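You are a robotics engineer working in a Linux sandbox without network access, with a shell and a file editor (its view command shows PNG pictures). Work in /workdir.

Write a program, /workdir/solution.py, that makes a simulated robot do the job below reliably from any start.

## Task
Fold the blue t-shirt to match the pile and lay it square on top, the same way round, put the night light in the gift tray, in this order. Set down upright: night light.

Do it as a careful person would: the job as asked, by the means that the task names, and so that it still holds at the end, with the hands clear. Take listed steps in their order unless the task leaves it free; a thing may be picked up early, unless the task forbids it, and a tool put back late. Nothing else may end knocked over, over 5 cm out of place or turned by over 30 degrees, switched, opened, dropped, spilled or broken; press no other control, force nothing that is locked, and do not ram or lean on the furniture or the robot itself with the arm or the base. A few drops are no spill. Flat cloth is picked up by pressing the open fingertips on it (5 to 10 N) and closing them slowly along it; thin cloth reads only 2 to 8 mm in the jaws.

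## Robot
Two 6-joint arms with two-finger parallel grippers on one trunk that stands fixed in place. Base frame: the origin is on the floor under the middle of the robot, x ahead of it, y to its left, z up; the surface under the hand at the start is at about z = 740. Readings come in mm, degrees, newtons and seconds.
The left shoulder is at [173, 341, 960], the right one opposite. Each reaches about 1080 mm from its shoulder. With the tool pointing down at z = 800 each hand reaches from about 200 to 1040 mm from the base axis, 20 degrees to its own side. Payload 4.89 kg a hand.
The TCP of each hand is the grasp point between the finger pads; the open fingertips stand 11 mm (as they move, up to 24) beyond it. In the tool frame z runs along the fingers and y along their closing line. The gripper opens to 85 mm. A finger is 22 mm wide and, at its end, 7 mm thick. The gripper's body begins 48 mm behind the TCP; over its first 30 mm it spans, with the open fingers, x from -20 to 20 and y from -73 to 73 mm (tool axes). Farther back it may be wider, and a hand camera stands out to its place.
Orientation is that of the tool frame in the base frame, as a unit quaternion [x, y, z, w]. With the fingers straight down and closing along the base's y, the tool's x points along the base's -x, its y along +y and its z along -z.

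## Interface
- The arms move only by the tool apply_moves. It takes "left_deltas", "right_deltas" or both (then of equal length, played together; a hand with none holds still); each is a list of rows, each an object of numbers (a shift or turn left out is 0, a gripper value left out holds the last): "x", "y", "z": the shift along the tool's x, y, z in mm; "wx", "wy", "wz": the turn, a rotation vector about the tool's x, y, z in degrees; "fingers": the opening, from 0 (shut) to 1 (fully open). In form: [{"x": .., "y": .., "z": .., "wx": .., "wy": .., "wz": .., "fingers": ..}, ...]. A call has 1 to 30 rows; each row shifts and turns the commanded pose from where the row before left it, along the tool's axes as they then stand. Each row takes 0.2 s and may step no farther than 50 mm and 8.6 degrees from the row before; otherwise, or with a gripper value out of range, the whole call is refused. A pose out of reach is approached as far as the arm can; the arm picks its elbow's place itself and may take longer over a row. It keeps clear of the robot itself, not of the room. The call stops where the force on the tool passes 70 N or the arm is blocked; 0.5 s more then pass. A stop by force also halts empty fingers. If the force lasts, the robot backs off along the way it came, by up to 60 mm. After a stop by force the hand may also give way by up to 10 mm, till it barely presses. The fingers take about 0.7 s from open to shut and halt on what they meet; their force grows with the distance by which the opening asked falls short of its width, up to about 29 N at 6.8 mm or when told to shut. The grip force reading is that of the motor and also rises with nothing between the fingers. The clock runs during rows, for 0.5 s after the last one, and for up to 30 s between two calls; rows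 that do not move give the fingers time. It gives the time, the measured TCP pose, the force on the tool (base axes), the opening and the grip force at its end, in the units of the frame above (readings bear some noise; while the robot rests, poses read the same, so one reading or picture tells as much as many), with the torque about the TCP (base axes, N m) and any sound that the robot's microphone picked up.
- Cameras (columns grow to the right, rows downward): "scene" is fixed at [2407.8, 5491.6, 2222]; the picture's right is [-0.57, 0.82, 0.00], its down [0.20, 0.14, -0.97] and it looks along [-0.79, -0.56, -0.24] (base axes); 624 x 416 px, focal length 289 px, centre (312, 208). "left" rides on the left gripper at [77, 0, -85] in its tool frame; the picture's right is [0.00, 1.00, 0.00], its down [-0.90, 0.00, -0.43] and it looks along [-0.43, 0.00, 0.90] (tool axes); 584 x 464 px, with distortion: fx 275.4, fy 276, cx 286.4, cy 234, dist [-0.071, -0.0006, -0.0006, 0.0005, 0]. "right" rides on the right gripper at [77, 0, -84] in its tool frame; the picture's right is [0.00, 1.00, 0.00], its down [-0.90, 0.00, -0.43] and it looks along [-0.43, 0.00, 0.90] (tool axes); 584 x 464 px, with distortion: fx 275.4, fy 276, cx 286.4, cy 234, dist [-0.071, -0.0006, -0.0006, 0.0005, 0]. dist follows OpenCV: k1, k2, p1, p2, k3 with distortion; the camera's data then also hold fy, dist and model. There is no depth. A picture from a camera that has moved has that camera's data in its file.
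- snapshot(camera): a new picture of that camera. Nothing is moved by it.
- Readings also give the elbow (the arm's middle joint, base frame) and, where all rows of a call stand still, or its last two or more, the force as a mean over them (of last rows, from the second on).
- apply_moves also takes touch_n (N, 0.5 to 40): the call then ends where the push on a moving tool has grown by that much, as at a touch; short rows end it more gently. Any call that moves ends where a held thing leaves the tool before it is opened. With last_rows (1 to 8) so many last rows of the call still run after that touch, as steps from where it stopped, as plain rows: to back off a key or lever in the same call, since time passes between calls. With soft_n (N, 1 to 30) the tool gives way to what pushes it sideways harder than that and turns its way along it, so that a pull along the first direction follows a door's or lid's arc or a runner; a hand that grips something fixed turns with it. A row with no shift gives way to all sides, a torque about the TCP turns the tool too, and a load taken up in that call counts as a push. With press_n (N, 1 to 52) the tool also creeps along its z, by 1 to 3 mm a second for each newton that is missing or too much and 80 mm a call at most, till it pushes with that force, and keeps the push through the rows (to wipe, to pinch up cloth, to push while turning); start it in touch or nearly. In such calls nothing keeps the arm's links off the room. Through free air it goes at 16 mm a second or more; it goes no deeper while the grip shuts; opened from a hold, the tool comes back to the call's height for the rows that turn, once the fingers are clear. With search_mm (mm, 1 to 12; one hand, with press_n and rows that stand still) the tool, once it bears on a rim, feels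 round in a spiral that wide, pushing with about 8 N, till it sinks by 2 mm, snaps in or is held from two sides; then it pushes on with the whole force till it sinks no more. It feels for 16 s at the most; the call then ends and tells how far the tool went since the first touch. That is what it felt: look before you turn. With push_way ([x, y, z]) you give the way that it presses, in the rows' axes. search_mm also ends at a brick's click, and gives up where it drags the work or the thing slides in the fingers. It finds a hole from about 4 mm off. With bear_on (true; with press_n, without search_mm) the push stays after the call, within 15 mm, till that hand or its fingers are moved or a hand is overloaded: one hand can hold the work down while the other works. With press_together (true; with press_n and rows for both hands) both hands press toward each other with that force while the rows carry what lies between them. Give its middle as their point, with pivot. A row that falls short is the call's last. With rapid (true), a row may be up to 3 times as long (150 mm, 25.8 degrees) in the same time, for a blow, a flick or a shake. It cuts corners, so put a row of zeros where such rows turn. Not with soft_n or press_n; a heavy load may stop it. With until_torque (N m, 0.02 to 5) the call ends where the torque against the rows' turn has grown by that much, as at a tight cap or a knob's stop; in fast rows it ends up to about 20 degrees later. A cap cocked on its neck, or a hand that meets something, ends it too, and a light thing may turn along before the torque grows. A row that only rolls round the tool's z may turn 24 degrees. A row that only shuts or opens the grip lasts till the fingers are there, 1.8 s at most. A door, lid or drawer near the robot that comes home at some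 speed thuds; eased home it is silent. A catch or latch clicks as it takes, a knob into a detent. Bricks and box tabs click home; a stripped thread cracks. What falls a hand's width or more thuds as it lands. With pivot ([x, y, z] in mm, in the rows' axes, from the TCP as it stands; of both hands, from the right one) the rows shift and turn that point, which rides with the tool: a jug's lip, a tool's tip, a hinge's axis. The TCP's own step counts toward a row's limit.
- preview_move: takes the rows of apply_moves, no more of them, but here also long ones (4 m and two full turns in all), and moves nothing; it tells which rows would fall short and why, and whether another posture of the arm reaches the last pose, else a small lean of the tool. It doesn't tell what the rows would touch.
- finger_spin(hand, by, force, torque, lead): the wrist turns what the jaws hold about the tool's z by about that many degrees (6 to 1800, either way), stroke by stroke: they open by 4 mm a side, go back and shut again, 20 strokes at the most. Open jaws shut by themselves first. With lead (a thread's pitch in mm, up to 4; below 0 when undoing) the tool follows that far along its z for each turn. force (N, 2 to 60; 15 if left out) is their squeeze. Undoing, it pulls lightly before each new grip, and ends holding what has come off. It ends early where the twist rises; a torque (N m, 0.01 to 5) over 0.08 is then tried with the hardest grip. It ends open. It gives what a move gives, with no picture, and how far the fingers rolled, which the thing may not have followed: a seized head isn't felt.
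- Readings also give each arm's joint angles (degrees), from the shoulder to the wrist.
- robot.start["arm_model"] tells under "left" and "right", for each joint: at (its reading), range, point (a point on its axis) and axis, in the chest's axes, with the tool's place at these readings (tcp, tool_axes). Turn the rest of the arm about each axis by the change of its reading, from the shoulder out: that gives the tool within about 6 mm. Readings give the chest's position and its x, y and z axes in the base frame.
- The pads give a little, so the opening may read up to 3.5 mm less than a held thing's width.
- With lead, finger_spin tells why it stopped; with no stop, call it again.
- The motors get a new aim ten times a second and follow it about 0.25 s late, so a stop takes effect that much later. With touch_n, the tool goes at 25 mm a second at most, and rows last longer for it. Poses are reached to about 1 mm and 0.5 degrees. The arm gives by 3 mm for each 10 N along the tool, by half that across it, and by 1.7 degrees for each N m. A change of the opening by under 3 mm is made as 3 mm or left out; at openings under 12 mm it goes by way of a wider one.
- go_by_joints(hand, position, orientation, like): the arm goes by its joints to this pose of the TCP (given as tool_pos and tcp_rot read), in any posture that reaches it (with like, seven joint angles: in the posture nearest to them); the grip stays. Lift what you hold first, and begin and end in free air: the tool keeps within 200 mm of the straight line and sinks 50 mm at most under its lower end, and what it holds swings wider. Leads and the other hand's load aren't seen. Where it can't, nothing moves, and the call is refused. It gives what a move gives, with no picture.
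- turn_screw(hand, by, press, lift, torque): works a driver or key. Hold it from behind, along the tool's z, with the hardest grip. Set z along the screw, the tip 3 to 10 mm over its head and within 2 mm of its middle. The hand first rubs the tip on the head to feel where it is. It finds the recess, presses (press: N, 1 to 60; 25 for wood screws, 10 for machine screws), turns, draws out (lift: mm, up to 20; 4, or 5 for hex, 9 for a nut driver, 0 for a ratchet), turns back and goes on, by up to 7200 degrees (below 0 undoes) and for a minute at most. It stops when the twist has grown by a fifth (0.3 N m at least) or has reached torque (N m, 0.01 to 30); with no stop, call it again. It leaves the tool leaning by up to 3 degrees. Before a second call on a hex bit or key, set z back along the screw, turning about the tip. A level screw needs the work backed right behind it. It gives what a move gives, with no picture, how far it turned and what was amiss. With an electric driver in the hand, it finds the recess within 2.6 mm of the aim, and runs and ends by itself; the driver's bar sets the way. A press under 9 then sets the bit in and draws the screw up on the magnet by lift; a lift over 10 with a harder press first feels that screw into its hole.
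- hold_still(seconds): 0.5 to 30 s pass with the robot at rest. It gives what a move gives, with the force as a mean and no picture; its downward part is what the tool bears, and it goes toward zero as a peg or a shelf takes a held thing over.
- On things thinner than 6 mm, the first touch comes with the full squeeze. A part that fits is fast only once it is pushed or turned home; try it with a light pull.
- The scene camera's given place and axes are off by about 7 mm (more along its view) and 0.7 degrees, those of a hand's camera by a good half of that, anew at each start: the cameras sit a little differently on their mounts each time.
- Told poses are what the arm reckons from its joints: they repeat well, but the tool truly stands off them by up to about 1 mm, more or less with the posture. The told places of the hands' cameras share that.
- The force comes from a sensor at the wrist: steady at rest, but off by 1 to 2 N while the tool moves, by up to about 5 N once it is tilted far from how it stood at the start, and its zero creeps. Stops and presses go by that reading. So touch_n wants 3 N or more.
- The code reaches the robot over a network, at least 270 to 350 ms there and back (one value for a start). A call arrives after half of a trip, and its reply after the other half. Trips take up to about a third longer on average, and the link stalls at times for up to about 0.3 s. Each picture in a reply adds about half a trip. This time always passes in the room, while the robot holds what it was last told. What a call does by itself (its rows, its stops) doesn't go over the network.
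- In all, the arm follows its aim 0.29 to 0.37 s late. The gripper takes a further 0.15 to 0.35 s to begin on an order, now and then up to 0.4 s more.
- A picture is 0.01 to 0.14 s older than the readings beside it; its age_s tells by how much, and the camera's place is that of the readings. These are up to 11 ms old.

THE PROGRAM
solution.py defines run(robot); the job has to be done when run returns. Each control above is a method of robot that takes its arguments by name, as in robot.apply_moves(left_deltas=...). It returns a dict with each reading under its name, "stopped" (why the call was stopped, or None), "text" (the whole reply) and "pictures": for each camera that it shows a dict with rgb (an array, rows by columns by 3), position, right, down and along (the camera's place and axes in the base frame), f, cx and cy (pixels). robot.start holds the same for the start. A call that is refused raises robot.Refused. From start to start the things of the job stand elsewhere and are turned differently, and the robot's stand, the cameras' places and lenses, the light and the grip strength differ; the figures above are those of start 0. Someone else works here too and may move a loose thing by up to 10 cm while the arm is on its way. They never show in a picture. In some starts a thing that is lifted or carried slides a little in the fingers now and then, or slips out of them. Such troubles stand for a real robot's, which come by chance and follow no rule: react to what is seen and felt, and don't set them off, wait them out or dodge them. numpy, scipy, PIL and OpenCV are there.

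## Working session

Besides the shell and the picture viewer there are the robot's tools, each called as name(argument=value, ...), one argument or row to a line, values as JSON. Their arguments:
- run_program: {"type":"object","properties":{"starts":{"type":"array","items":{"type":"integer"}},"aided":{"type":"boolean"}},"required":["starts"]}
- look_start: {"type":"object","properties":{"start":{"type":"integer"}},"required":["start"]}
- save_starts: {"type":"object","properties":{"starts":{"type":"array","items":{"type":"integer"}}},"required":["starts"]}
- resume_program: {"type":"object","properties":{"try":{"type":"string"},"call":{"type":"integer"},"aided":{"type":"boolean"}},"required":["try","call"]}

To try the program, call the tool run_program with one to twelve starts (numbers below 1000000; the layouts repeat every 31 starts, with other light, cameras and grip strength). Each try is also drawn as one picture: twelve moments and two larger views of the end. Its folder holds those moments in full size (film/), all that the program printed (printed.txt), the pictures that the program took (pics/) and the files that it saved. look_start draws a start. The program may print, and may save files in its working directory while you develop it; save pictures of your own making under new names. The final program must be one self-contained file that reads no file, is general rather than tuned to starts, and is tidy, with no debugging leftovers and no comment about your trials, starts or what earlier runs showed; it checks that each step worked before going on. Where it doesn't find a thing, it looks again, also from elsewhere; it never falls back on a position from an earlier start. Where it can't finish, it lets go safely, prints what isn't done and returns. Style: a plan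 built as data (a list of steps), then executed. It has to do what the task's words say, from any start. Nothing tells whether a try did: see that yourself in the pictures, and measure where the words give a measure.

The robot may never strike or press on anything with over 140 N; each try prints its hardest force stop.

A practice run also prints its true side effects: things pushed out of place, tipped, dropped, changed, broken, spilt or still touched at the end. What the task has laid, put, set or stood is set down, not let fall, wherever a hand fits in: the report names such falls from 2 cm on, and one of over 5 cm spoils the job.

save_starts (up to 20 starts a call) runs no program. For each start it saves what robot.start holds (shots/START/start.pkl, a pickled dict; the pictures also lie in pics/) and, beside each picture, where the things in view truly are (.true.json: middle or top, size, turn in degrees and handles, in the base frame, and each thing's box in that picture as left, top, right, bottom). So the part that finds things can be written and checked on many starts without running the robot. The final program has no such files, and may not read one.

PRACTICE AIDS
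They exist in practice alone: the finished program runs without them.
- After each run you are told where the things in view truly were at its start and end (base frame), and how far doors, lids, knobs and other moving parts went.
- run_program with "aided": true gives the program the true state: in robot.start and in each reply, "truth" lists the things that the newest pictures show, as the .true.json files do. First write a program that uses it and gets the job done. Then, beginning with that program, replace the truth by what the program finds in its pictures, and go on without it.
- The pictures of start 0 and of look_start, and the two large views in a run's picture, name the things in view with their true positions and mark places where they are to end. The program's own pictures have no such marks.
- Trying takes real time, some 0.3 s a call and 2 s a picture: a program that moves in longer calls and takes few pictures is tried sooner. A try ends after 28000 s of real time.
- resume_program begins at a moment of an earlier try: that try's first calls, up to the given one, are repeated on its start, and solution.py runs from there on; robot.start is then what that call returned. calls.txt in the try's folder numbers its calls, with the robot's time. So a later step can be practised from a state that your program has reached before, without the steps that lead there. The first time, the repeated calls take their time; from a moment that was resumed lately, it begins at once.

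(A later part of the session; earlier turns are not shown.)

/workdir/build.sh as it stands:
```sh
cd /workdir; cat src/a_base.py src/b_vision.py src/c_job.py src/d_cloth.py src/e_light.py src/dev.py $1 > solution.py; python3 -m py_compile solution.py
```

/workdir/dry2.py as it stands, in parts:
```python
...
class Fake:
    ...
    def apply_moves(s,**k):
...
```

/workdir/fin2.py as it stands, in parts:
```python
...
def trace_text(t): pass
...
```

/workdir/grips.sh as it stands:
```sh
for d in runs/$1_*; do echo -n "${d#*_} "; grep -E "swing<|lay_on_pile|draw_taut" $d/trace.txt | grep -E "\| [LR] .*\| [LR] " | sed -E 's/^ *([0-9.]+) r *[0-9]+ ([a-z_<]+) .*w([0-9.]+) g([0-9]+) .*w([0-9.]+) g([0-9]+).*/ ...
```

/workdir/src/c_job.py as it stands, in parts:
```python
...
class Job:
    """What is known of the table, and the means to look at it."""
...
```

```bash
cd /workdir; for r in 035 036 037 038 039 040 042; do for d in runs/${r}_*; do echo "## $d"; cut -c1-170 $d/trace.txt | sed -E 's/F\[[^]]*\]//g' | head -26; done; done 2>/dev/null; bash grips.sh 043; bash grips.sh 046; bash grips.sh 041
```

```text
## runs/035_start100
   time_s: 244.3
left_tool_pos: [799.0, 125.5, 1035.4]
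left_tcp_rot: [0.664, 0.663, -0.243, 0.245]
left_ft_force: [0.4, -1.0, -0.6]
left_moment: [-0.03, 0.01, -0.11]
left_grip_width: 6.4
left_grip_force: 16.1
left_joint angles: [0.3, 36.9, 0.0, 64.9, 102.3, 49.6, -89.6]
left_elbow: [315.0, 411.7, 1300.1]
right_tool_pos: [784.9, -59.3, 1035.4]
right_tcp_rot: [0.664, 0.665, 0.245, -0.24]
right_ft_force: [2.5, 0.5, 0.0]
right_moment: [0.04, 0.19, 0.2]
right_grip_width: 6.8
right_grip_force: 4.5
right_joint angles: [5.5, 37.3, 0.0, 65.4, 107.8, 50.2, 97.3]
right_elbow: [316.1, -388.1, 1298.0]
left joints allow a turn about the tool's z of: [80.0, -260.0]
right joints allow a turn about the tool's z of: [70.0, -270.0]
chest position: [0.2, -0.2, 960.0]
chest axes: [[1.0, 0.0, -0.0], [0.0, 1.0, 0.0], [0.0, 0.0, 1.0]]
   a hem [-13  27  25] [-32 -39  17] sleeves [ 21  48 -93] [ 13 -40 -82] neck [-50  -3   5]
 248.2 r 643 shift<draw_taut        | L [ 800.  127. 1017.]  w6.4 g16 | R [ 784.  -61. 1017.]  w0.0 g16 {'touch_n': 3} stopped in row 12 (righ
   the right hand lost its hold
   time_s: 248.2
left_tool_pos: [800.3, 142.2, 1035.0]
## runs/036_start100
 245.8 r  37 <module><_run_code     | L [ 799.  110. 1018.]  w6.4 g17 | R [ 785.  -44. 1018.]  w6.8 g4  
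 246.9 r  45 set_jaws<<module>      | L [ 799.  111. 1018.]  w6.4 g16 | R [ 785.  -44. 1018.]  w6.8 g4  
 248.4 r  56 <module><_run_code     | L [ 799.  111. 1018.]  w6.4 g16 | R [ 785.  -44. 1018.]  w6.8 g4  
 249.5 r  64 set_jaws<<module>      | L [ 799.  110. 1018.]  w6.4 g16 | R [ 785.  -44. 1018.]  w6.8 g4  
 251.0 r  73 <module><_run_code     | L [ 799.  110. 1018.]  w6.4 g16 | R [ 785.  -44. 1018.]  w6.8 g4  
 252.5 r  84 <module><_run_code     | L [ 799.  110. 1018.]  w6.4 g16 | R [ 785.  -44. 1018.]  w6.8 g4  
 253.6 r  91 set_jaws<<module>      | L [ 799.  110. 1018.]  w6.4 g17 | R [ 785.  -44. 1018.]  w6.8 g4  
 255.1 r 101 <module><_run_code     | L [ 799.  110. 1018.]  w6.4 g16 | R [ 785.  -44. 1018.]  w6.8 g4  
 258.3 r 124 shift<draw_taut        | L [ 800.  128. 1017.]  w6.4 g16 | R [ 784.  -62. 1017.]  w0.0 g16 {'touch_n': 3} stopped in row 13 (righ
   the right hand lost its hold
## runs/037_start100
 246.2 r  43 jaws<<module>          | R [ 784.  -44. 1017.]  w6.4 g8  
   asked 3.2
 247.7 r  52 jaws<<module>          | R [ 785.  -45. 1017.]  w5.2 g21  
   asked 0
 249.4 r  63 jaws<<module>          | R [ 785.  -45. 1018.]  w6.4 g8  
   asked 3.2
 250.9 r  74 jaws<<module>          | R [ 785.  -44. 1018.]  w5.2 g21  
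   asked 0
 252.6 r  87 jaws<<module>          | R [ 785.  -45. 1017.]  w6.8 g4  
   asked 4.5
 253.9 r  98 jaws<<module>          | R [ 785.  -44. 1017.]  w5.2 g21  
   asked 0
 255.9 r 115 jaws<<module>          | R [ 785.  -45. 1018.]  w6.8 g0  
   asked 6
 257.4 r 126 jaws<<module>          | R [ 785.  -45. 1018.]  w0.0 g17  
   asked 0
 261.1 r 144 shift<draw_taut        | L [ 801.  131. 1017.]  w6.4 g16 | R [ 784.  -65. 1018.]  w0.0 g17 {'touch_n': 3} 
   the right hand lost its hold
## runs/038_start105
   time_s: 258.4
left_tool_pos: [662.2, -468.3, 826.0]
left_tcp_rot: [-0.25, 0.819, -0.493, 0.151]
left_ft_force: [2.7, -3.2, -0.3]
left_moment: [-0.04, 0.09, -0.3]
left_grip_width: 6.0
left_grip_force: 6.3
left_joint angles: [46.9, 89.9, 0.0, 16.3, 168.0, 81.9, 85.7]
left_elbow: [345.1, 105.1, 961.0]
right_tool_pos: [683.0, -659.8, 826.5]
right_tcp_rot: [0.932, 0.122, -0.046, -0.338]
right_ft_force: [0.6, -0.1, -0.3]
right_moment: [0.51, 0.05, 0.02]
right_grip_width: 6.4
right_grip_force: 24.8
right_joint angles: [-40.4, 49.2, 0.0, 66.2, 80.8, 68.8, 117.9]
right_elbow: [309.9, -623.0, 1237.0]
left joints allow a turn about the tool's z of: [260.0, -90.0]
right joints allow a turn about the tool's z of: [50.0, -290.0]
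chest position: [-0.0, 0.2, 960.2]
chest axes: [[1.0, 0.0, -0.0], [0.0, 1.0, 0.0], [0.0, 0.0, 1.0]]
   a hem [54 48  2] [ 41 -36  -4] sleeves [-100    2  -26] [-86 -46 -21] neck [30 -8  3]
 261.6 r 923 <module><_run_code     | L [ 673. -485.  815.]  w5.6 g11 | R [ 679. -645.  809.]  w6.4 g24  
 263.2 r 938 <module><_run_code     | L [ 674. -485.  815.]  w4.8 g29 | R [ 679. -645.  809.]  w6.4 g25  
 265.1 r 956 shift<draw_taut        | L [ 673. -483.  816.]  w4.8 g28 | R [ 680. -648.  808.]  w6.8 g24 {'touch_n': 3} stopped in row 5 (left han
   taut 161 165
## runs/039_start19
   time_s: 102.6
left_tool_pos: [493.9, -103.0, 766.1]
left_tcp_rot: [-0.064, 0.998, -0.003, 0.003]
left_ft_force: [-0.3, -0.7, 8.4]
left_mean force: [0.12, -1.26, 7.0]
left_moment: [-0.03, 0.06, 0.02]
left_grip_width: 1.5
left_grip_force: 1.3
left_joint angles: [38.9, 41.5, 0.0, 92.3, 134.3, 89.9, 46.2]
left_elbow: [275.0, 238.0, 1278.1]
right_tool_pos: [855.2, -146.1, 765.9]
right_tcp_rot: [-0.063, 0.998, -0.002, 0.001]
right_ft_force: [1.0, -2.2, 7.4]
right_mean force: [0.83, -2.13, 7.33]
right_moment: [0.08, 0.11, 0.01]
right_grip_width: 2.8
right_grip_force: 6.7
right_joint angles: [9.9, 61.0, 0.0, 52.9, 114.0, 90.2, 2.6]
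right_elbow: [425.1, -349.1, 1165.8]
left joints allow a turn about the tool's z of: [220.0, -120.0]
right joints allow a turn about the tool's z of: [170.0, -170.0]
chest position: [-0.3, 0.1, 960.1]
chest axes: [[1.0, 0.0, 0.0], [0.0, 1.0, 0.0], [-0.0, 0.0, 1.0]]
   a hem [-16 198  -2] [325 285  -1] sleeves [509 -69  -1] [   2 -195   -1] neck [ 267 -228   -1]
 105.4 r 134 <module><_run_code     | L [ 494. -103.  743.]  w3.2 g0 | R [ 855. -146.  743.]  w3.2 g0 {'press_n': 7} 
 107.7 r 150 <module><_run_code     | L [ 494. -103.  743.]  w0.0 g34 | R [ 855. -146.  743.]  w2.0 g43 {'press_n': 7} 
## runs/040_start19
   time_s: 106.1
left_tool_pos: [477.8, 16.1, 773.2]
left_tcp_rot: [-0.062, 0.964, -0.259, 0.013]
left_ft_force: [-0.4, 0.4, 0.0]
left_moment: [-0.08, -0.07, 0.01]
left_grip_width: 0.0
left_grip_force: 34.6
left_joint angles: [19.3, 32.2, 0.0, 125.0, 171.4, 63.3, 30.0]
left_elbow: [271.1, 338.1, 1320.0]
right_tool_pos: [813.9, 125.9, 781.7]
right_tcp_rot: [-0.065, 0.995, 0.042, 0.067]
right_ft_force: [0.5, -0.5, 0.0]
right_moment: [0.04, 0.07, 0.03]
right_grip_width: 2.5
right_grip_force: 7.1
right_joint angles: [27.3, 71.3, 0.0, 32.1, 112.3, 88.7, 19.9]
right_elbow: [414.8, -229.0, 1096.1]
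left joints allow a turn about the tool's z of: [200.0, -140.0]
right joints allow a turn about the tool's z of: [150.0, -190.0]
chest position: [0.1, 0.1, 960.1]
chest axes: [[1.0, 0.0, -0.0], [-0.0, 1.0, 0.0], [0.0, 0.0, 1.0]]
   a hem [-41 210  -9] [230 148 -14] sleeves [ 235 -251  -14] [  -5 -192    4] neck [ -54 -284  -14]
 109.3 r  59 <module><_run_code     | L [480.  -1. 746.]  w3.5 g0 | R [819. 130. 747.]  w3.2 g0 {'press_n': 7} 
 111.4 r  69 <module><_run_code     | L [480.  -2. 745.]  w0.0 g35 | R [819. 130. 746.]  w2.0 g43 {'press_n': 7} 
## runs/042_start19
 103.9 r  27 <module><_run_code     | L [ 494. -103.  743.]  w1.5 g1 | R [ 855. -146.  743.]  w2.8 g7  
 106.2 r  44 squeeze<<module>       | L [ 494. -103.  744.]  w2.8 g0 | R [ 855. -146.  744.]  w3.5 g0  
 108.1 r  56 squeeze<<module>       | L [ 494. -103.  744.]  w0.0 g35 | R [ 855. -146.  744.]  w2.0 g43  
 109.3 r  63 shift<<module>         | L [ 493. -102.  759.]  w0.0 g34 | R [ 854. -145.  759.]  w2.0 g43  
start100 3.2:21,3.2:21 2.4:21,2.4:21 4.4:3,3.2:21 4.4:3,3.2:20 6.4:18,7.6:12 6.4:18,7.6:12 6.4:18,7.6:12 6.4:17,7.6:12 6.4:18,7.6:12 6.4:18,7.6:12 6.4:18,7.6:12    pile grown by 41.0 
start108 2.7:28,4.1:5 2.0:28,2.7:28 3.2:28,3.2:28 3.2:28,3.2:27 6.5:22,6.5:28 6.5:22,6.0:28 6.5:22,6.0:27 6.5:21,6.0:28 6.5:22,6.0:27 6.5:22,6.0:27 6.5:22,6.0:28    pile grown by 37.0 
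start125 4.0:9,3.6:4 3.3:28,2.3:28 3.3:28,3.3:28 3.3:27,3.3:28 5.9:28,5.9:22 5.9:28,5.9:22 5.9:28,5.9:23 5.9:28,5.9:23 5.9:28,5.9:23 5.9:28,5.9:23 5.9:28,5.9:23    pile grown by 34.0 
start127 3.3:23,4.8:3 3.9:4,2.7:23 3.3:23,4.5:3 3.3:23,4.5:3 8.4:20,6.9:18 8.1:19,6.9:17 8.1:19,6.9:18 8.1:19,6.9:18 7.5:18,6.9:18 7.5:18,6.9:18 7.5:18,6.9:18    pile grown by 32.0 
start136 2.8:32,2.4:33 3.8:4,2.1:33 3.1:33,3.8:5 3.1:33,3.8:5 5.2:33,6.6:28 4.9:33,6.6:27 4.9:33,6.6:27 4.9:33,6.6:27 4.9:33,6.6:28 4.9:33,6.6:28 4.9:33,6.6:28    pile grown by 39.0 
start47 2.9:41,2.1:41 4.0:7,3.6:8 4.0:5,3.2:26 4.0:5,3.2:26 6.8:14,6.1:32 6.8:13,6.1:30 6.1:41,6.1:31 6.1:41,6.1:31 6.1:40,6.1:31 6.1:41,6.1:32 6.1:41,6.1:31    pile grown by 34.0 
start48 4.0:6,2.1:39 2.7:39,3.6:12 3.6:11,4.0:6 3.6:10,4.0:6 5.7:39,6.3:15 5.7:39,6.3:15 5.7:39,5.7:39 5.7:39,5.7:39 5.7:39,5.7:38 5.7:39,5.7:38 5.7:39,5.7:39    MISSED ['left']    pile grown by 37.0 
start49 2.1:39,2.1:39 3.1:39,4.5:4 3.1:38,3.1:39 3.1:39,3.1:38 6.3:14,5.9:38 6.3:14,5.9:39 6.3:13,5.9:39 6.3:13,5.9:38 6.3:13,5.9:39 6.3:14,5.9:39 6.3:14,5.9:39    pile grown by 37.0 
start50 3.1:22,3.1:22 3.1:22,2.3:22 4.4:3,2.7:22 4.4:3,2.7:22 6.3:12,6.3:16 6.3:12,6.3:17 6.3:12,6.3:17 6.3:12,6.3:17 6.7:13,6.3:17 6.7:13,6.7:16 6.7:13,6.7:17    pile grown by 33.0 
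start51 4.3:3,3.6:22 4.0:3,1.6:23 4.0:4,3.2:23 4.0:4,3.2:23 5.9:11,6.8:17 5.9:10,6.8:18 5.2:23,6.8:17 5.2:23,6.8:18 5.2:23,6.8:17 5.2:23,6.8:18 5.2:23,6.8:18    pile grown by 31.0 
start93 4.0:5,3.2:38 3.2:38,2.9:17 3.2:38,3.6:17 3.2:38,3.6:17 5.8:27,6.5:30 5.0:27,6.5:29 5.8:26,6.5:29 5.0:27,6.5:29 5.8:27,6.5:30 5.8:27,6.5:30 5.8:28,6.5:29    pile grown by 34.0 
start99 3.6:20,4.1:5 2.7:20,2.4:20 4.4:2,2.7:20 4.4:2,2.7:20 6.8:9,6.8:17 6.8:10,6.8:17 6.8:9,6.8:17 6.8:9,6.8:16 6.8:9,6.8:17 6.8:9,6.8:17 7.1:10,6.8:18    pile grown by 32.0 
start100 3.2:20,2.0:21 2.4:21,2.8:21 3.2:18,3.2:20 3.2:19,3.6:21 8.4:3,6.4:17 8.4:4,6.4:17 0.0:16,6.4:17 4.0:20,7.2:2 4.0:20,4.4:21 4.0:20,4.4:21 4.0:20,4.8:21 4.0:20,4.4:21 4.0:20,4.4:21 4.4:20,4.4:21    pile grown by 42.0 
start124 3.2:30,3.2:41 1.6:29,2.4:28 3.2:34,3.2:34 3.2:33,3.2:34 7.2:10,7.2:23 6.8:10,7.2:22 6.8:10,7.2:21 6.8:10,7.2:22 7.2:10,6.8:21 7.2:11,7.2:22 7.2:10,6.8:21    pile grown by 40.0 
start126 2.8:40,3.1:38 2.8:40,2.4:35 3.1:38,3.1:40 3.1:37,3.1:40 8.0:5,8.0:5 8.0:5,8.0:5 4.9:38,8.0:5 4.9:38,8.0:4 4.9:38,8.4:6 4.9:38,8.0:6 4.9:39,8.0:6    pile grown by 29.0 
start128 3.3:33,3.3:39 3.3:32,2.1:39 3.3:38,3.3:39 3.3:39,3.3:39 6.0:17,6.9:24 6.0:17,6.9:24 6.0:16,6.9:23 6.0:17,6.9:23 5.1:38,6.3:23 5.1:39,6.3:23 5.1:39,6.3:22    pile grown by 32.0 
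start131 3.0:39,1.9:39 3.0:40,2.2:40 3.3:40,3.3:39 3.3:40,3.3:40 5.5:40,5.5:40 5.5:40,5.5:39 5.5:40,5.5:40 5.5:40,5.5:40 5.5:39,5.5:39 5.5:40,5.5:40 5.5:40,5.5:39    pile grown by 34.0 
start137 2.8:42,2.4:38 2.4:42,2.0:42 3.2:41,2.8:42 3.2:42,2.8:42 7.2:6,5.6:28 6.8:5,5.6:27 2.8:42,5.6:27 2.8:42,5.6:27 2.8:41,6.0:28 2.8:42,6.0:28 2.8:41,6.0:28    pile grown by 46.0 
start49 3.1:39,2.1:39 2.8:39,2.1:39 3.1:36,3.1:39 3.1:36,3.1:39 6.6:15,6.3:15 6.3:14,6.3:15 6.3:14,6.3:15 6.3:14,6.3:15 6.3:14,6.3:16 6.3:14,6.6:16 6.3:14,6.6:15    pile grown by 31.0 
start51 3.2:22,2.3:23 2.9:22,2.3:23 3.2:23,3.2:22 3.2:23,3.2:23 6.5:14,7.6:22 5.9:13,7.2:20 6.5:13,7.2:22 5.9:13,7.2:21 6.5:13,7.2:21 6.5:14,7.2:20 6.5:13,7.2:21    pile grown by 35.0 
start78 3.2:42,2.9:42 2.9:40,1.9:42 3.2:42,3.2:42 3.2:42,3.2:42 6.4:16,7.7:6 6.1:15,7.7:6 6.1:15,7.7:6 6.1:15,7.7:6 6.1:15,7.7:6 6.4:14,8.0:7 6.4:15,7.7:7    pile grown by 31.0 
start79 2.0:33,2.4:33 3.2:33,2.4:31 3.2:26,3.2:33 3.2:26,3.2:32 5.6:33,6.4:16 5.6:33,6.0:17 5.6:33,6.0:17 5.6:32,6.4:17 5.6:33,6.4:17 5.6:33,6.4:18 5.6:33,6.4:18    pile grown by 38.0 
start81 2.4:30,2.0:30 3.3:30,2.4:29 3.3:30,3.3:26 3.3:30,3.3:26 5.9:15,6.8:26 5.9:16,6.4:26 5.9:15,6.4:26 5.9:15,6.8:25 5.9:15,6.8:26 5.9:16,6.8:26 5.9:15,6.8:26    pile grown by 34.0 
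start99 3.6:18,3.6:19 3.2:20,2.0:20 3.2:20,3.2:18 3.6:19,3.2:18 8.0:6,8.3:4 7.7:6,8.0:4 7.7:6,8.0:4 7.7:5,8.0:4 7.7:5,8.3:4 7.7:5,5.3:1 7.7:4,0.0:12    pile grown by 29.0 
start100 4.0:2,2.4:10 4.4:4,2.0:6 3.2:21,3.2:19 3.2:21,3.6:19 6.8:14,7.2:10 6.8:13,7.2:10 6.8:13,6.8:8 6.8:13,6.8:10 6.8:13,6.8:9 6.8:14,6.8:10 6.8:14,6.8:10    MISSED ['left']    pile grown by 29.0 
start101 2.9:39,3.2:39 2.9:39,1.9:39 3.2:39,3.2:38 3.2:39,3.2:39 6.1:27,6.1:27 6.1:27,5.8:27 6.1:27,5.8:26 6.1:27,5.8:27 6.1:27,6.1:27 6.1:27,6.1:27 6.1:26,6.1:27    pile grown by 32.0 
start102 4.0:5,2.4:27 4.4:3,2.0:27 3.2:28,4.4:2 3.2:28,4.4:3 6.0:18,6.8:17 6.0:18,6.8:17 6.0:18,6.8:17 6.0:18,6.8:16 6.0:17,6.8:17 6.0:18,6.8:17 6.0:18,6.8:17    pile grown by 28.0 
start104 2.8:41,3.2:41 2.8:42,3.7:7 3.9:5,3.9:5 3.9:5,3.9:5 6.0:29,6.4:32 5.5:29,6.0:32 6.0:29,6.4:32 5.5:28,6.4:32 6.0:29,6.4:32 6.0:29,6.4:32 6.0:29,6.4:32    pile grown by 29.0 
start105 3.2:29,4.0:5 3.2:29,2.8:3 4.0:4,3.2:26 4.0:3,3.2:27 6.0:23,6.0:23 6.0:23,6.0:23 6.0:23,6.0:23 6.0:23,6.0:24 6.0:24,6.4:23 6.0:23,6.4:23 6.0:23,6.4:23    pile grown by 37.0 
start107 3.1:18,2.9:43 3.6:15,2.1:43 3.1:42,3.6:7 3.1:43,3.9:8 5.7:28,8.3:19 5.7:28,7.5:18 5.7:28,7.5:17 5.7:28,7.5:17 5.7:27,7.5:16 5.7:27,7.5:17 5.7:28,7.5:17    pile grown by 34.0 
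start19 2.8:6,3.2:6 2.8:43,3.2:5 3.2:42,3.5:7 3.2:43,3.5:7 8.5:10,6.5:33 8.0:9,6.5:32 8.0:10,6.5:33 8.0:9,6.5:33 8.0:9,6.5:32 8.5:9,6.5:33 8.5:10,6.5:33    pile grown by 33.0 
start38 3.2:29,2.1:30 4.4:4,2.1:30 3.2:30,3.9:3 3.2:30,3.9:4 6.4:17,6.4:14 6.4:17,6.4:13 6.4:17,6.4:13 6.4:17,6.4:13 6.4:17,6.4:13 6.4:18,6.9:13 6.4:17,6.9:14    pile grown by 35.0 
start93 3.2:29,2.9:24 3.2:38,2.5:17 4.0:4,3.6:7 4.0:4,3.6:7 6.1:28,7.6:6 6.1:27,7.6:6 6.1:28,7.2:5 6.1:28,7.2:5 6.1:28,7.6:6 5.8:27,2.2:2 5.8:27,0.0:0    pile grown by 31.0 
start95 3.5:10,4.0:4 3.3:34,2.0:34 3.5:6,4.0:6 3.5:6,4.0:6 5.9:26,5.9:27 5.5:25,5.9:27 5.5:26,5.9:28 5.5:26,5.9:28 5.9:26,5.9:28 5.9:26,5.9:28 5.9:26,5.9:29    pile grown by 34.0 
start97 2.8:8,3.1:12 3.1:19,2.1:45 2.8:44,3.5:12 2.8:45,3.5:13 5.2:45,5.6:38 5.2:45,5.6:38 5.2:45,5.6:38 5.2:45,5.6:38 5.2:45,5.6:39 5.2:45,5.6:39 5.2:44,5.6:38    pile grown by 33.0 
start99 2.7:20,4.4:4 3.6:20,2.4:20 4.4:2,3.2:20 4.4:2,3.2:20 7.7:13,7.1:12 7.7:12,7.1:13 7.1:12,7.1:12 7.1:12,6.8:12 7.1:12,7.1:12 7.1:12,7.1:13 7.1:12,7.1:13    pile grown by 32.0 
```

```bash
cd /workdir; for d in runs/043_* runs/046_*; do echo "## $d"; awk '/== lay the shirt/{f=1} f' $d/trace.txt | grep -E "squeeze|sweep_up" | grep -B1 -A0 -E "squeeze" | sed -E 's/ r *[0-9]+ / /; s/F\[[^]]*\]//g; s/\[[^]]*\]//g; s/<sweep_up|<pinch|set_jaws<//; s/ +/ /g' | cut -c1-90 | head -7; done
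```

```text
## runs/043_start100
 245.3 sweep_up | L w6.8 g18 | R w8.4 g14 {'press_n': 8} 
 247.5 squeeze | R w8.0 g13 
 248.8 squeeze | R w8.0 g13 
 255.7 squeeze<draw_taut | R w7.6 g12 
 257.0 squeeze<draw_taut | R w7.6 g12 
 272.0 squeeze<draw_taut | R w7.6 g12 
 273.3 squeeze<draw_taut | R w7.6 g12 
## runs/043_start108
 258.8 sweep_up | L w6.8 g23 | R w7.7 g15 {'press_n': 8} 
 262.2 squeeze | R w6.8 g16 
 263.7 squeeze | R w6.5 g28 
## runs/043_start125
 243.5 sweep_up | L w7.6 g11 | R w7.3 g13 {'press_n': 8} 
 246.4 squeeze | L w7.3 g15 | R w5.9 g24 
 248.3 squeeze | L w6.3 g28 | R w5.9 g23 
## runs/043_start127
## runs/043_start136
 261.2 sweep_up | L w7.3 g11 | R w7.3 g30 {'press_n': 8} 
 264.1 squeeze | L w6.3 g12 
 265.8 squeeze | L w5.2 g32 
## runs/043_start47
 244.2 sweep_up | L w7.2 g16 | R w6.5 g34 {'press_n': 8} 
 252.1 squeeze<draw_taut | L w6.5 g22 
 253.9 squeeze<draw_taut | L w6.1 g41 
## runs/043_start48
 287.6 sweep_up | L w7.1 g13 | R w7.1 g17 {'press_n': 8} 
 290.4 squeeze | L w6.7 g21 
 292.3 squeeze | L w6.1 g39 
 300.6 squeeze<draw_taut | R w6.3 g18 
 302.7 squeeze<draw_taut | R w5.7 g38 
## runs/043_start49
 243.5 sweep_up | L w6.6 g15 | R w7.7 g15 {'press_n': 8} 
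 246.3 squeeze | L w6.3 g14 | R w6.6 g18 
 252.6 squeeze | L w6.3 g15 | R w5.9 g39 
 260.3 squeeze<draw_taut | L w6.3 g13 
 266.5 squeeze<draw_taut | L w6.3 g13 
 282.4 squeeze<draw_taut | L w6.3 g14 
 288.6 squeeze<draw_taut | L w6.3 g14 
## runs/043_start50
 254.2 sweep_up | L w7.1 g14 | R w6.7 g17 {'press_n': 8} 
 256.6 squeeze | L w6.7 g13 
 258.0 squeeze | L w6.7 g13 
 265.8 squeeze<draw_taut | L w6.3 g13 
 267.3 squeeze<draw_taut | L w6.3 g12 
 283.8 squeeze<draw_taut | L w6.7 g13 
 285.3 squeeze<draw_taut | L w6.7 g13 
## runs/043_start51
 243.1 sweep_up | L w6.8 g12 | R w7.6 g12 {'press_n': 8} 
 245.9 squeeze | L w6.5 g12 | R w6.8 g18 
 252.1 squeeze | L w6.5 g12 | R w6.8 g18 
 259.7 squeeze<draw_taut | L w5.9 g10 
 265.9 squeeze<draw_taut | L w5.9 g11 
## runs/043_start93
## runs/043_start99
 233.0 sweep_up | L w7.7 g10 | R w7.1 g18 {'press_n': 8} 
 235.8 squeeze | L w7.1 g9 
 242.0 squeeze | L w7.1 g10 
 250.1 squeeze<draw_taut | L w6.8 g9 
 256.3 squeeze<draw_taut | L w6.8 g9 
 272.0 squeeze<draw_taut | L w6.8 g9 
 278.1 squeeze<draw_taut | L w6.8 g9 
## runs/046_start100
 242.0 sweep_up | L w6.8 g16 | R w6.8 g18 {'press_n': 8} 
 244.9 squeeze | L w8.8 g4 
 250.8 squeeze | L w8.8 g3 
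 251.9 squeeze | L w8.8 g4 
 257.8 squeeze | L w8.8 g3 
--
 318.4 sweep_up | L w7.6 g5 | R w7.2 g15 {'press_n': 8} 
## runs/046_start124
 231.3 sweep_up | L w6.8 g14 | R w7.6 g24 {'press_n': 8} 
 234.1 squeeze | L w7.2 g11 
 240.1 squeeze | L w7.2 g11 
 242.0 squeeze | L w7.2 g11 
 248.0 squeeze | L w7.2 g11 
## runs/046_start126
 236.7 sweep_up | L w7.3 g12 | R w7.7 g15 {'press_n': 8} 
 240.0 squeeze | L w8.0 g5 | R w8.4 g6 
 245.9 squeeze | L w8.0 g6 | R w8.4 g6 
 247.3 squeeze | L w8.0 g6 | R w8.4 g6 
 253.3 squeeze | L w8.0 g6 | R w8.4 g6 
## runs/046_start128
## runs/046_start131
 239.8 sweep_up | L w7.0 g15 | R w7.8 g15 {'press_n': 8} 
 243.2 squeeze | L w8.1 g7 | R w8.1 g7 
 244.8 squeeze | L w5.9 g39 | R w5.9 g40 
## runs/046_start137
 246.8 sweep_up | L w6.8 g14 | R w6.8 g17 {'press_n': 8} 
 249.7 squeeze | L w7.2 g8 | R w6.8 g12 
 255.8 squeeze | L w7.2 g8 | R w6.0 g28 
 257.1 squeeze | L w7.2 g7 
 263.1 squeeze | L w7.2 g7 
## runs/046_start49
## runs/046_start51
 235.7 sweep_up | L w6.8 g15 | R w8.5 g23 {'press_n': 8} 
 238.8 squeeze | L w6.5 g16 
 240.0 squeeze | L w6.5 g15 
 242.1 squeeze | L w5.9 g21 
 244.4 squeeze | L w6.5 g14 
## runs/046_start78
 221.2 sweep_up | L w6.7 g18 | R w6.7 g17 {'press_n': 8} 
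 224.1 squeeze | R w7.7 g7 
 230.1 squeeze | R w8.0 g7 
 231.3 squeeze | R w8.0 g7 
 237.3 squeeze | R w7.7 g7 
## runs/046_start79
 256.3 sweep_up | L w7.1 g12 | R w7.6 g14 {'press_n': 8} 
 259.2 squeeze | L w7.1 g9 | R w6.0 g29 
 265.2 squeeze | L w7.1 g9 | R w6.4 g18 
 267.2 squeeze | L w7.6 g9 
 268.9 squeeze | L w6.0 g33 
## runs/046_start81
## runs/046_start99
 227.7 sweep_up | L w7.1 g16 | R w8.0 g9 {'press_n': 8} 
 232.4 squeeze | L w8.3 g6 | R w8.3 g5 
 238.4 squeeze | L w8.3 g7 | R w8.3 g5 
 239.6 squeeze | L w8.3 g7 | R w8.3 g5 
 245.6 squeeze | L w8.3 g7 | R w8.3 g5 
```

```bash
cd /workdir; grep -nE " 22[0-9]\.[0-9] s| 23[0-9]\.[0-9] s" runs/046_start99/calls.txt; grep -nE " 23[0-9]\.[0-9] s| 240\.[0-9] s" runs/046_start126/calls.txt; grep -E "^ 22[0-9]\.| 23[0-9]\." runs/046_start99/trace.txt | cut -c1-180
cat > x9.py <<'E'

def run(robot):
    job=Job(robot); arms=job.arms
    def jaws(*os,**kw):
        t=arms.readings['time_s']
        rows=[{"fingers":o/85} if o is not None else {} for o in os]
        r=robot.apply_moves(right_deltas=rows,left_deltas=rows,**kw); arms.readings.update(r)
        trace_text(f"asked {os} took {r['time_s']-t:.1f} | L {r['left_grip_width']} g {r['left_grip_force']} | R {r['right_grip_width']} g {r['right_grip_force']} {r['text'].split(chr(10))[-1][:200] if 'chest' not in r['text'].split(chr(10))[-1] else ''}")
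    for seq in ([0.4],[7,0.4],[7,0,0.4],[7,1.5,0],[10,0],[10,0.4],[12,0],[12,0.4],[14,0],[14,0.4],[7,3.5,0.4],[7,4,1,0],[9,6,3,0],[9,0],[11,0],[11,2],[7,2]):
        trace_text(f"-- {seq}")
        for e in seq: jaws(e)
E
bash build.sh x9.py
```

```text
106:106 221.6 s apply_moves
107:107 224.5 s apply_moves
108:108 227.7 s apply_moves
109:109 232.4 s apply_moves
110:110 238.4 s apply_moves
111:111 239.6 s apply_moves
106:106 230.3 s apply_moves
107:107 233.4 s apply_moves
108:108 236.7 s apply_moves
109:109 240.0 s apply_moves
 221.6 r1335 sweep_up<pinch         | L [664. -20. 751.] F[ 0. -0. -1.] w50.3 g0 | R [ 681. -199.  750.] F[2. 0. 0.] w50.0 g0  
 224.5 r1396 sweep_up<pinch         | L [664. -22. 742.] F[-0.  1.  8.] w51.2 g2 | R [ 682. -197.  742.] F[-1.  0.  7.] w50.3 g0 {'press_n': 8} 
 227.7 r1480 sweep_up<pinch         | L [671. -45. 746.] F[1. 2. 7.] w7.1 g16 | R [ 688. -176.  746.] F[ 2. -2.  7.] w8.0 g9 {'press_n': 8} 
 232.4 r1579 set_jaws<squeeze       | L [670. -44. 748.] F[ 2. -1.  0.] w8.3 g6 | R [ 688. -176.  748.] F[ 2. -1.  2.] w8.3 g5  
 238.4 r1695 set_jaws<squeeze       | L [670. -44. 748.] F[ 2. -1. -0.] w8.3 g7 | R [ 688. -176.  748.] F[ 1. -1.  2.] w8.3 g5  
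 239.6 r1719 set_jaws<squeeze       | L [670. -44. 748.] F[ 2. -1. -0.] w8.3 g7 | R [ 688. -176.  748.] F[ 1. -1.  2.] w8.3 g5  
 483.9 r3007 overviews<find_anywhere | L [ 559.  238. 1180.] F[ 1.  0. -1.] w85.2 g0 | R [ 560. -240. 1180.] F[ 1. -0.  1.] w84.8 g0  
```

resume_program(
  try="046_start99",
  call=108,
)

```text
start 99: the program ran to its end; ended at 329 s after 40 calls; force stops 0; side effects: works tee is still touched; picture: runs/047_start99/film.png
truly, at the start (base frame, mm): blue t-shirt middle [723.0, -110.0, 742.0], its own corners (two of the hem, then the upper outer ends) [[458.0, -285.0, 742.0], [469.0, 79.0, 742.0], [858.0, 161.0, 743.0], [842.0, -388.0, 743.0]], the middle of its top edge [947.0, -116.0, 742.0], 100% lying open; night light middle [575.0, 305.0, 768.0], turned -136.0 degrees; works tray top [915.0, -490.0, 744.0], turned -114.0 degrees; folded blue t-shirt middle [567.0, -495.0, 771.0], turned -91.0 degrees; folded blue t-shirt middle [565.0, -504.0, 750.0], turned -94.0 degrees
truly, at the end (base frame, mm): blue t-shirt middle [754.0, -104.0, 751.0], its own corners (two of the hem, then the upper outer ends) [[625.0, -83.0, 744.0], [631.0, -149.0, 744.0], [734.0, -50.0, 754.0], [743.0, -144.0, 755.0]], the middle of its top edge [638.0, -111.0, 742.0], 25% lying open; night light middle [575.0, 305.0, 768.0], turned -136.0 degrees; works tray top [915.0, -490.0, 744.0], turned -114.0 degrees; folded blue t-shirt middle [567.0, -495.0, 771.0], turned -91.0 degrees; folded blue t-shirt middle [565.0, -504.0, 750.0], turned -94.0 degrees; gift tray middle [915.0, -490.0, 751.0], turned -114.0 degrees
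```

```bash
cd /workdir; cat runs/047_start99/trace.txt
```

```text
   -- [0.4]
   asked (0.4,) took 1.2 | L 7.1 g 15.7 | R 8.0 g 8.6 
   -- [7, 0.4]
   asked (7,) took 4.6 | L 8.3 g 6.6 | R 8.3 g 4.9 
   asked (0.4,) took 5.9 | L 8.3 g 6.8 | R 8.3 g 5.3 
   -- [7, 0, 0.4]
   asked (7,) took 1.2 | L 8.3 g 6.8 | R 8.3 g 4.6 
   asked (0,) took 6.0 | L 8.3 g 6.6 | R 8.3 g 4.8 
   asked (0.4,) took 1.2 | L 8.3 g 7.0 | R 8.3 g 5.7 
   -- [7, 1.5, 0]
   asked (7,) took 1.1 | L 8.3 g 7.3 | R 8.3 g 4.8 
   asked (1.5,) took 6.0 | L 8.3 g 6.6 | R 8.3 g 5.6 
   asked (0,) took 5.9 | L 8.3 g 6.5 | R 8.3 g 5.3 
   -- [10, 0]
   asked (10,) took 1.8 | L 10.0 g 2.3 | R 10.4 g 0.6 
   asked (0,) took 2.2 | L 7.1 g 13.7 | R 7.1 g 12.4 
   -- [10, 0.4]
   asked (10,) took 1.8 | L 10.9 g 0.9 | R 10.9 g 1.1 
   asked (0.4,) took 2.2 | L 7.1 g 11.5 | R 7.1 g 10.9 
   -- [12, 0]
   asked (12,) took 1.6 | L 12.4 g 0.5 | R 12.4 g 0.3 
   asked (0,) took 5.9 | L 6.8 g 15.9 | R 7.7 g 8.5 
   -- [12, 0.4]
   asked (12,) took 1.6 | L 12.1 g 0.5 | R 12.1 g 0.4 
   asked (0.4,) took 6.0 | L 7.7 g 9.6 | R 7.7 g 10.7 
   -- [14, 0]
   asked (14,) took 1.5 | L 14.5 g 0.2 | R 14.5 g 0.2 
   asked (0,) took 1.6 | L 6.5 g 20.5 | R 6.8 g 20.2 
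   -- [14, 0.4]
   asked (14,) took 1.8 | L 13.6 g 0.5 | R 13.9 g 0.1 
   asked (0.4,) took 5.9 | L 7.7 g 8.6 | R 6.8 g 17.3 
   -- [7, 3.5, 0.4]
   asked (7,) took 2.0 | L 6.8 g 16.4 | R 8.8 g 3.8 
   asked (3.5,) took 2.2 | L 6.8 g 16.1 | R 7.1 g 11.1 
   asked (0.4,) took 1.7 | L 6.8 g 15.4 | R 6.8 g 19.9 
   -- [7, 4, 1, 0]
   asked (7,) took 1.8 | L 8.3 g 4.6 | R 8.0 g 6.8 
   asked (4,) took 2.1 | L 7.7 g 9.5 | R 7.7 g 10.4 
   asked (1,) took 1.6 | L 6.5 g 19.6 | R 6.8 g 19.9 
   asked (0,) took 1.1 | L 6.5 g 19.6 | R 6.8 g 19.7 
   -- [9, 6, 3, 0]
   asked (9,) took 1.8 | L 8.0 g 7.1 | R 8.0 g 6.6 
   asked (6,) took 1.2 | L 8.0 g 6.5 | R 8.0 g 6.2 
   asked (3,) took 1.9 | L 7.1 g 13.2 | R 7.7 g 10.2 
   asked (0,) took 1.4 | L 7.1 g 13.7 | R 6.8 g 20.1 
   -- [9, 0]
   asked (9,) took 2.2 | L 9.5 g 1.8 | R 10.0 g 2.3 
   asked (0,) took 1.6 | L 6.8 g 14.7 | R 7.1 g 13.2 
   -- [11, 0]
   asked (11,) took 1.9 | L 11.2 g 0.8 | R 11.6 g 0.7 
   asked (0,) took 1.6 | L 7.1 g 12.7 | R 7.1 g 11.9 
   -- [11, 2]
   asked (11,) took 1.8 | L 11.6 g 0.8 | R 11.6 g 0.7 
   asked (2,) took 2.1 | L 7.1 g 11.5 | R 7.1 g 16.6 
   -- [7, 2]
   asked (7,) took 1.8 | L 8.3 g 5.8 | R 8.0 g 6.4 
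   asked (2,) took 2.2 | L 7.1 g 12.1 | R 7.1 g 13.7 
```

```bash
cd /workdir; cat > x9.py <<'E'

def run(robot):
    job=Job(robot); arms=job.arms
    def jaws(*os,**kw):
        t=arms.readings['time_s']
        rows=[{"fingers":o/85} if o is not None else {} for o in os]
        r=robot.apply_moves(right_deltas=rows,left_deltas=rows,**kw); arms.readings.update(r)
        return f"{os[0] if len(os)==1 else os}: {r['time_s']-t:.1f}s {r['left_grip_width']}/{r['left_grip_force']:.0f} {r['right_grip_width']}/{r['right_grip_force']:.0f}"
    for rep in range(4):
      for seq in ([14,0],[17,0],[11,4,0.8],[11,7.5,4,0.5],[11,5.5,0]):
        trace_text(" | ".join(jaws(e) for e in seq))
E
bash build.sh x9.py
```

```text
(no output)
```

resume_program(
  try="046_start99",
  call=108,
)

```text
start 99: the program ran to its end; ended at 371 s after 56 calls; force stops 0; side effects: works tee is still touched; picture: runs/048_start99/film.png
truly, at the start (base frame, mm): blue t-shirt middle [723.0, -110.0, 742.0], its own corners (two of the hem, then the upper outer ends) [[458.0, -285.0, 742.0], [469.0, 79.0, 742.0], [858.0, 161.0, 743.0], [842.0, -388.0, 743.0]], the middle of its top edge [947.0, -116.0, 742.0], 100% lying open; night light middle [575.0, 305.0, 768.0], turned -136.0 degrees; works tray top [915.0, -490.0, 744.0], turned -114.0 degrees; folded blue t-shirt middle [567.0, -495.0, 771.0], turned -91.0 degrees; folded blue t-shirt middle [565.0, -504.0, 750.0], turned -94.0 degrees
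truly, at the end (base frame, mm): blue t-shirt middle [754.0, -104.0, 751.0], its own corners (two of the hem, then the upper outer ends) [[625.0, -84.0, 744.0], [632.0, -149.0, 744.0], [734.0, -50.0, 754.0], [744.0, -144.0, 755.0]], the middle of its top edge [639.0, -111.0, 742.0], 25% lying open; folded blue t-shirt middle [567.0, -495.0, 771.0], turned -91.0 degrees; folded blue t-shirt middle [565.0, -504.0, 750.0], turned -94.0 degrees
```

```bash
cd /workdir; cat runs/048_start99/trace.txt
```

```text
   14: 2.9s 13.9/0 13.9/1 | 0: 6.9s 8.0/8 7.7/12
   17: 1.5s 17.2/0 17.7/0 | 0: 2.2s 6.8/16 6.8/17
   11: 1.7s 11.2/1 11.2/1 | 4: 1.6s 7.1/12 7.1/13 | 0.8: 1.2s 7.1/13 7.1/12
   11: 1.7s 11.6/0 11.6/0 | 7.5: 2.2s 8.8/3 8.8/4 | 4: 1.6s 7.7/10 7.7/10 | 0.5: 1.5s 6.8/20 6.8/20
   11: 1.6s 11.2/1 11.6/1 | 5.5: 2.2s 8.0/7 7.7/9 | 0: 6.0s 8.0/7 7.7/10
   14: 1.6s 13.9/0 13.9/0 | 0: 5.9s 8.0/7 8.0/8
   17: 1.6s 17.2/0 16.8/0 | 0: 5.9s 7.1/14 8.0/9
   11: 1.8s 11.6/0 11.2/1 | 4: 1.6s 7.1/12 7.1/13 | 0.8: 1.1s 7.1/12 7.1/13
   11: 1.8s 11.6/0 11.6/1 | 7.5: 2.2s 9.2/3 9.2/3 | 4: 1.5s 7.7/9 7.7/9 | 0.5: 2.0s 6.8/20 6.8/20
   11: 2.0s 11.2/1 11.6/1 | 5.5: 1.5s 8.0/6 7.7/9 | 0: 6.0s 8.0/7 7.7/9
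   14: 1.6s 14.5/0 13.9/1 | 0: 5.9s 7.7/11 8.0/8
   17: 1.6s 17.7/0 16.8/0 | 0: 6.0s 6.8/17 8.0/8
   11: 1.6s 11.2/1 11.2/1 | 4: 1.5s 7.1/13 7.1/13 | 0.8: 1.3s 7.1/13 7.1/13
   11: 1.8s 11.6/0 11.6/0 | 7.5: 2.3s 9.2/3 8.8/4 | 4: 1.4s 7.7/9 7.7/10 | 0.5: 1.6s 6.8/20 6.8/20
   11: 1.3s 11.2/1 11.2/1 | 5.5: 1.5s 8.0/7 8.0/7 | 0: 6.0s 8.0/7 8.0/7
   14: 1.6s 13.9/0 13.9/0 | 0: 5.9s 7.1/14 8.0/7
   17: 1.6s 17.2/0 17.2/0 | 0: 5.9s 6.8/17 8.8/5
   11: 2.1s 11.2/1 10.4/2 | 4: 1.5s 7.1/13 7.1/12 | 0.8: 1.3s 7.1/13 7.1/12
   11: 1.8s 11.6/0 11.6/1 | 7.5: 2.1s 9.2/3 9.2/3 | 4: 1.6s 7.7/8 7.7/10 | 0.5: 1.6s 6.8/19 6.8/20
   11: 1.8s 11.2/0 11.2/1 | 5.5: 1.6s 8.0/7 7.7/9 | 0: 6.0s 8.0/7 7.7/9
```

```bash
cd /workdir; grep -h "dome height" runs/04*/trace.txt | awk '{print $NF}' | sort -n | uniq -c | tr '\n' ';'; echo; grep -hE "^   dome" runs/04[136]*/trace.txt | awk '{print $NF}' | sort -n | awk '{a[NR]=$1} END{print a[1],a[int(NR/10)],a[int(NR/2)],a[int(NR*0.9)],a[NR]}'; grep -h "^   tray" runs/04[136]*/trace.txt | sort -u | awk 'NR%3==0' | head -30; grep -n "45[0-9]\.[0-9] s\|46[0-3]\.[0-9] s" runs/046_start99/calls.txt; grep -c . runs/04[136]*/printed.txt | grep -v ":1$"
```

```text
      4 35;      7 36;     10 37;     11 38;      3 39;
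685 817 938 1024 1294
   tray [ 791.  -499.6  760. ] 13
   tray [ 814.9 -313.9  760. ] -12
   tray [ 815.5 -314.1  760. ] -12
   tray [ 815.7 -314.4  760. ] -12
   tray [ 831.2 -438.1  760. ] -17
   tray [ 846.6 -422.6  760. ] 32
   tray [ 848.3 -422.7  760. ] 32
   tray [ 865.5 -433.8  760. ] 5
   tray [ 876.5 -458.9  760. ] -20
   tray [ 880.2 -489.7  760. ] 20
   tray [ 880.4 -532.6  760. ] 19
   tray [ 882.1 -533.5  760. ] 19
   tray [ 883.9 -355.9  760. ] -11
   tray [ 885.5 -355.8  760. ] -10
   tray [ 885.9 -355.9  760. ] -10
   tray [ 890.6 -348.2  760. ] -5
   tray [ 890.9 -348.1  760. ] -5
   tray [ 892.1 -348.1  760. ] -4
   tray [ 892.3 -347.9  760. ] -5
   tray [ 900.4 -339.7  760. ] 23
   tray [ 901.2 -341.9  760. ] 23
   tray [ 901.4 -342.   760. ] 23
   tray [ 901.5 -352.9  760. ] -19
   tray [ 904.6 -409.9  760. ] -8
   tray [ 904.9 -409.8  760. ] -8
   tray [ 908.2 -342.4  760. ] 11
   tray [ 915.5 -490.   760. ] -24
   tray [ 915.7 -490.6  760. ] -24
   tray [ 915.9 -490.4  760. ] -24
   tray [ 918.8 -424.2  760. ] 28
221:221 454.3 s apply_moves
222:222 455.5 s apply_moves
223:223 457.1 s apply_moves
224:224 458.6 s apply_moves
225:225 462.0 s apply_moves
runs/041_start93/printed.txt:2
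runs/043_start48/printed.txt:2
runs/043_start99/printed.txt:2
runs/046_start100/printed.txt:2
runs/046_start124/printed.txt:2
runs/046_start79/printed.txt:3
runs/046_start99/printed.txt:6
```

```bash
cd /workdir; python3 - <<'E'
from PIL import Image
P='runs/046_start99/pics/'
import json
ims=[Image.open(P+'293_right.png').crop((300,130,440,240)).resize((560,440),Image.BICUBIC), Image.open(P+'252_right.png').crop((150,80,430,300)).resize((560,440),Image.BICUBIC),Image.open(P+'256_right.png').crop((150,80,430,300)).resize((560,440),Image.BICUBIC),Image.open(P+'258_right.png').crop((150,120,430,340)).resize((560,440),Image.BICUBIC)]
W=Image.new('RGB',(1120,880))
for i,m in enumerate(ims): W.paste(m,(560*(i%2),440*(i//2)))
W.save('tmp/m1.png')
E
```

```text
(no output)
```

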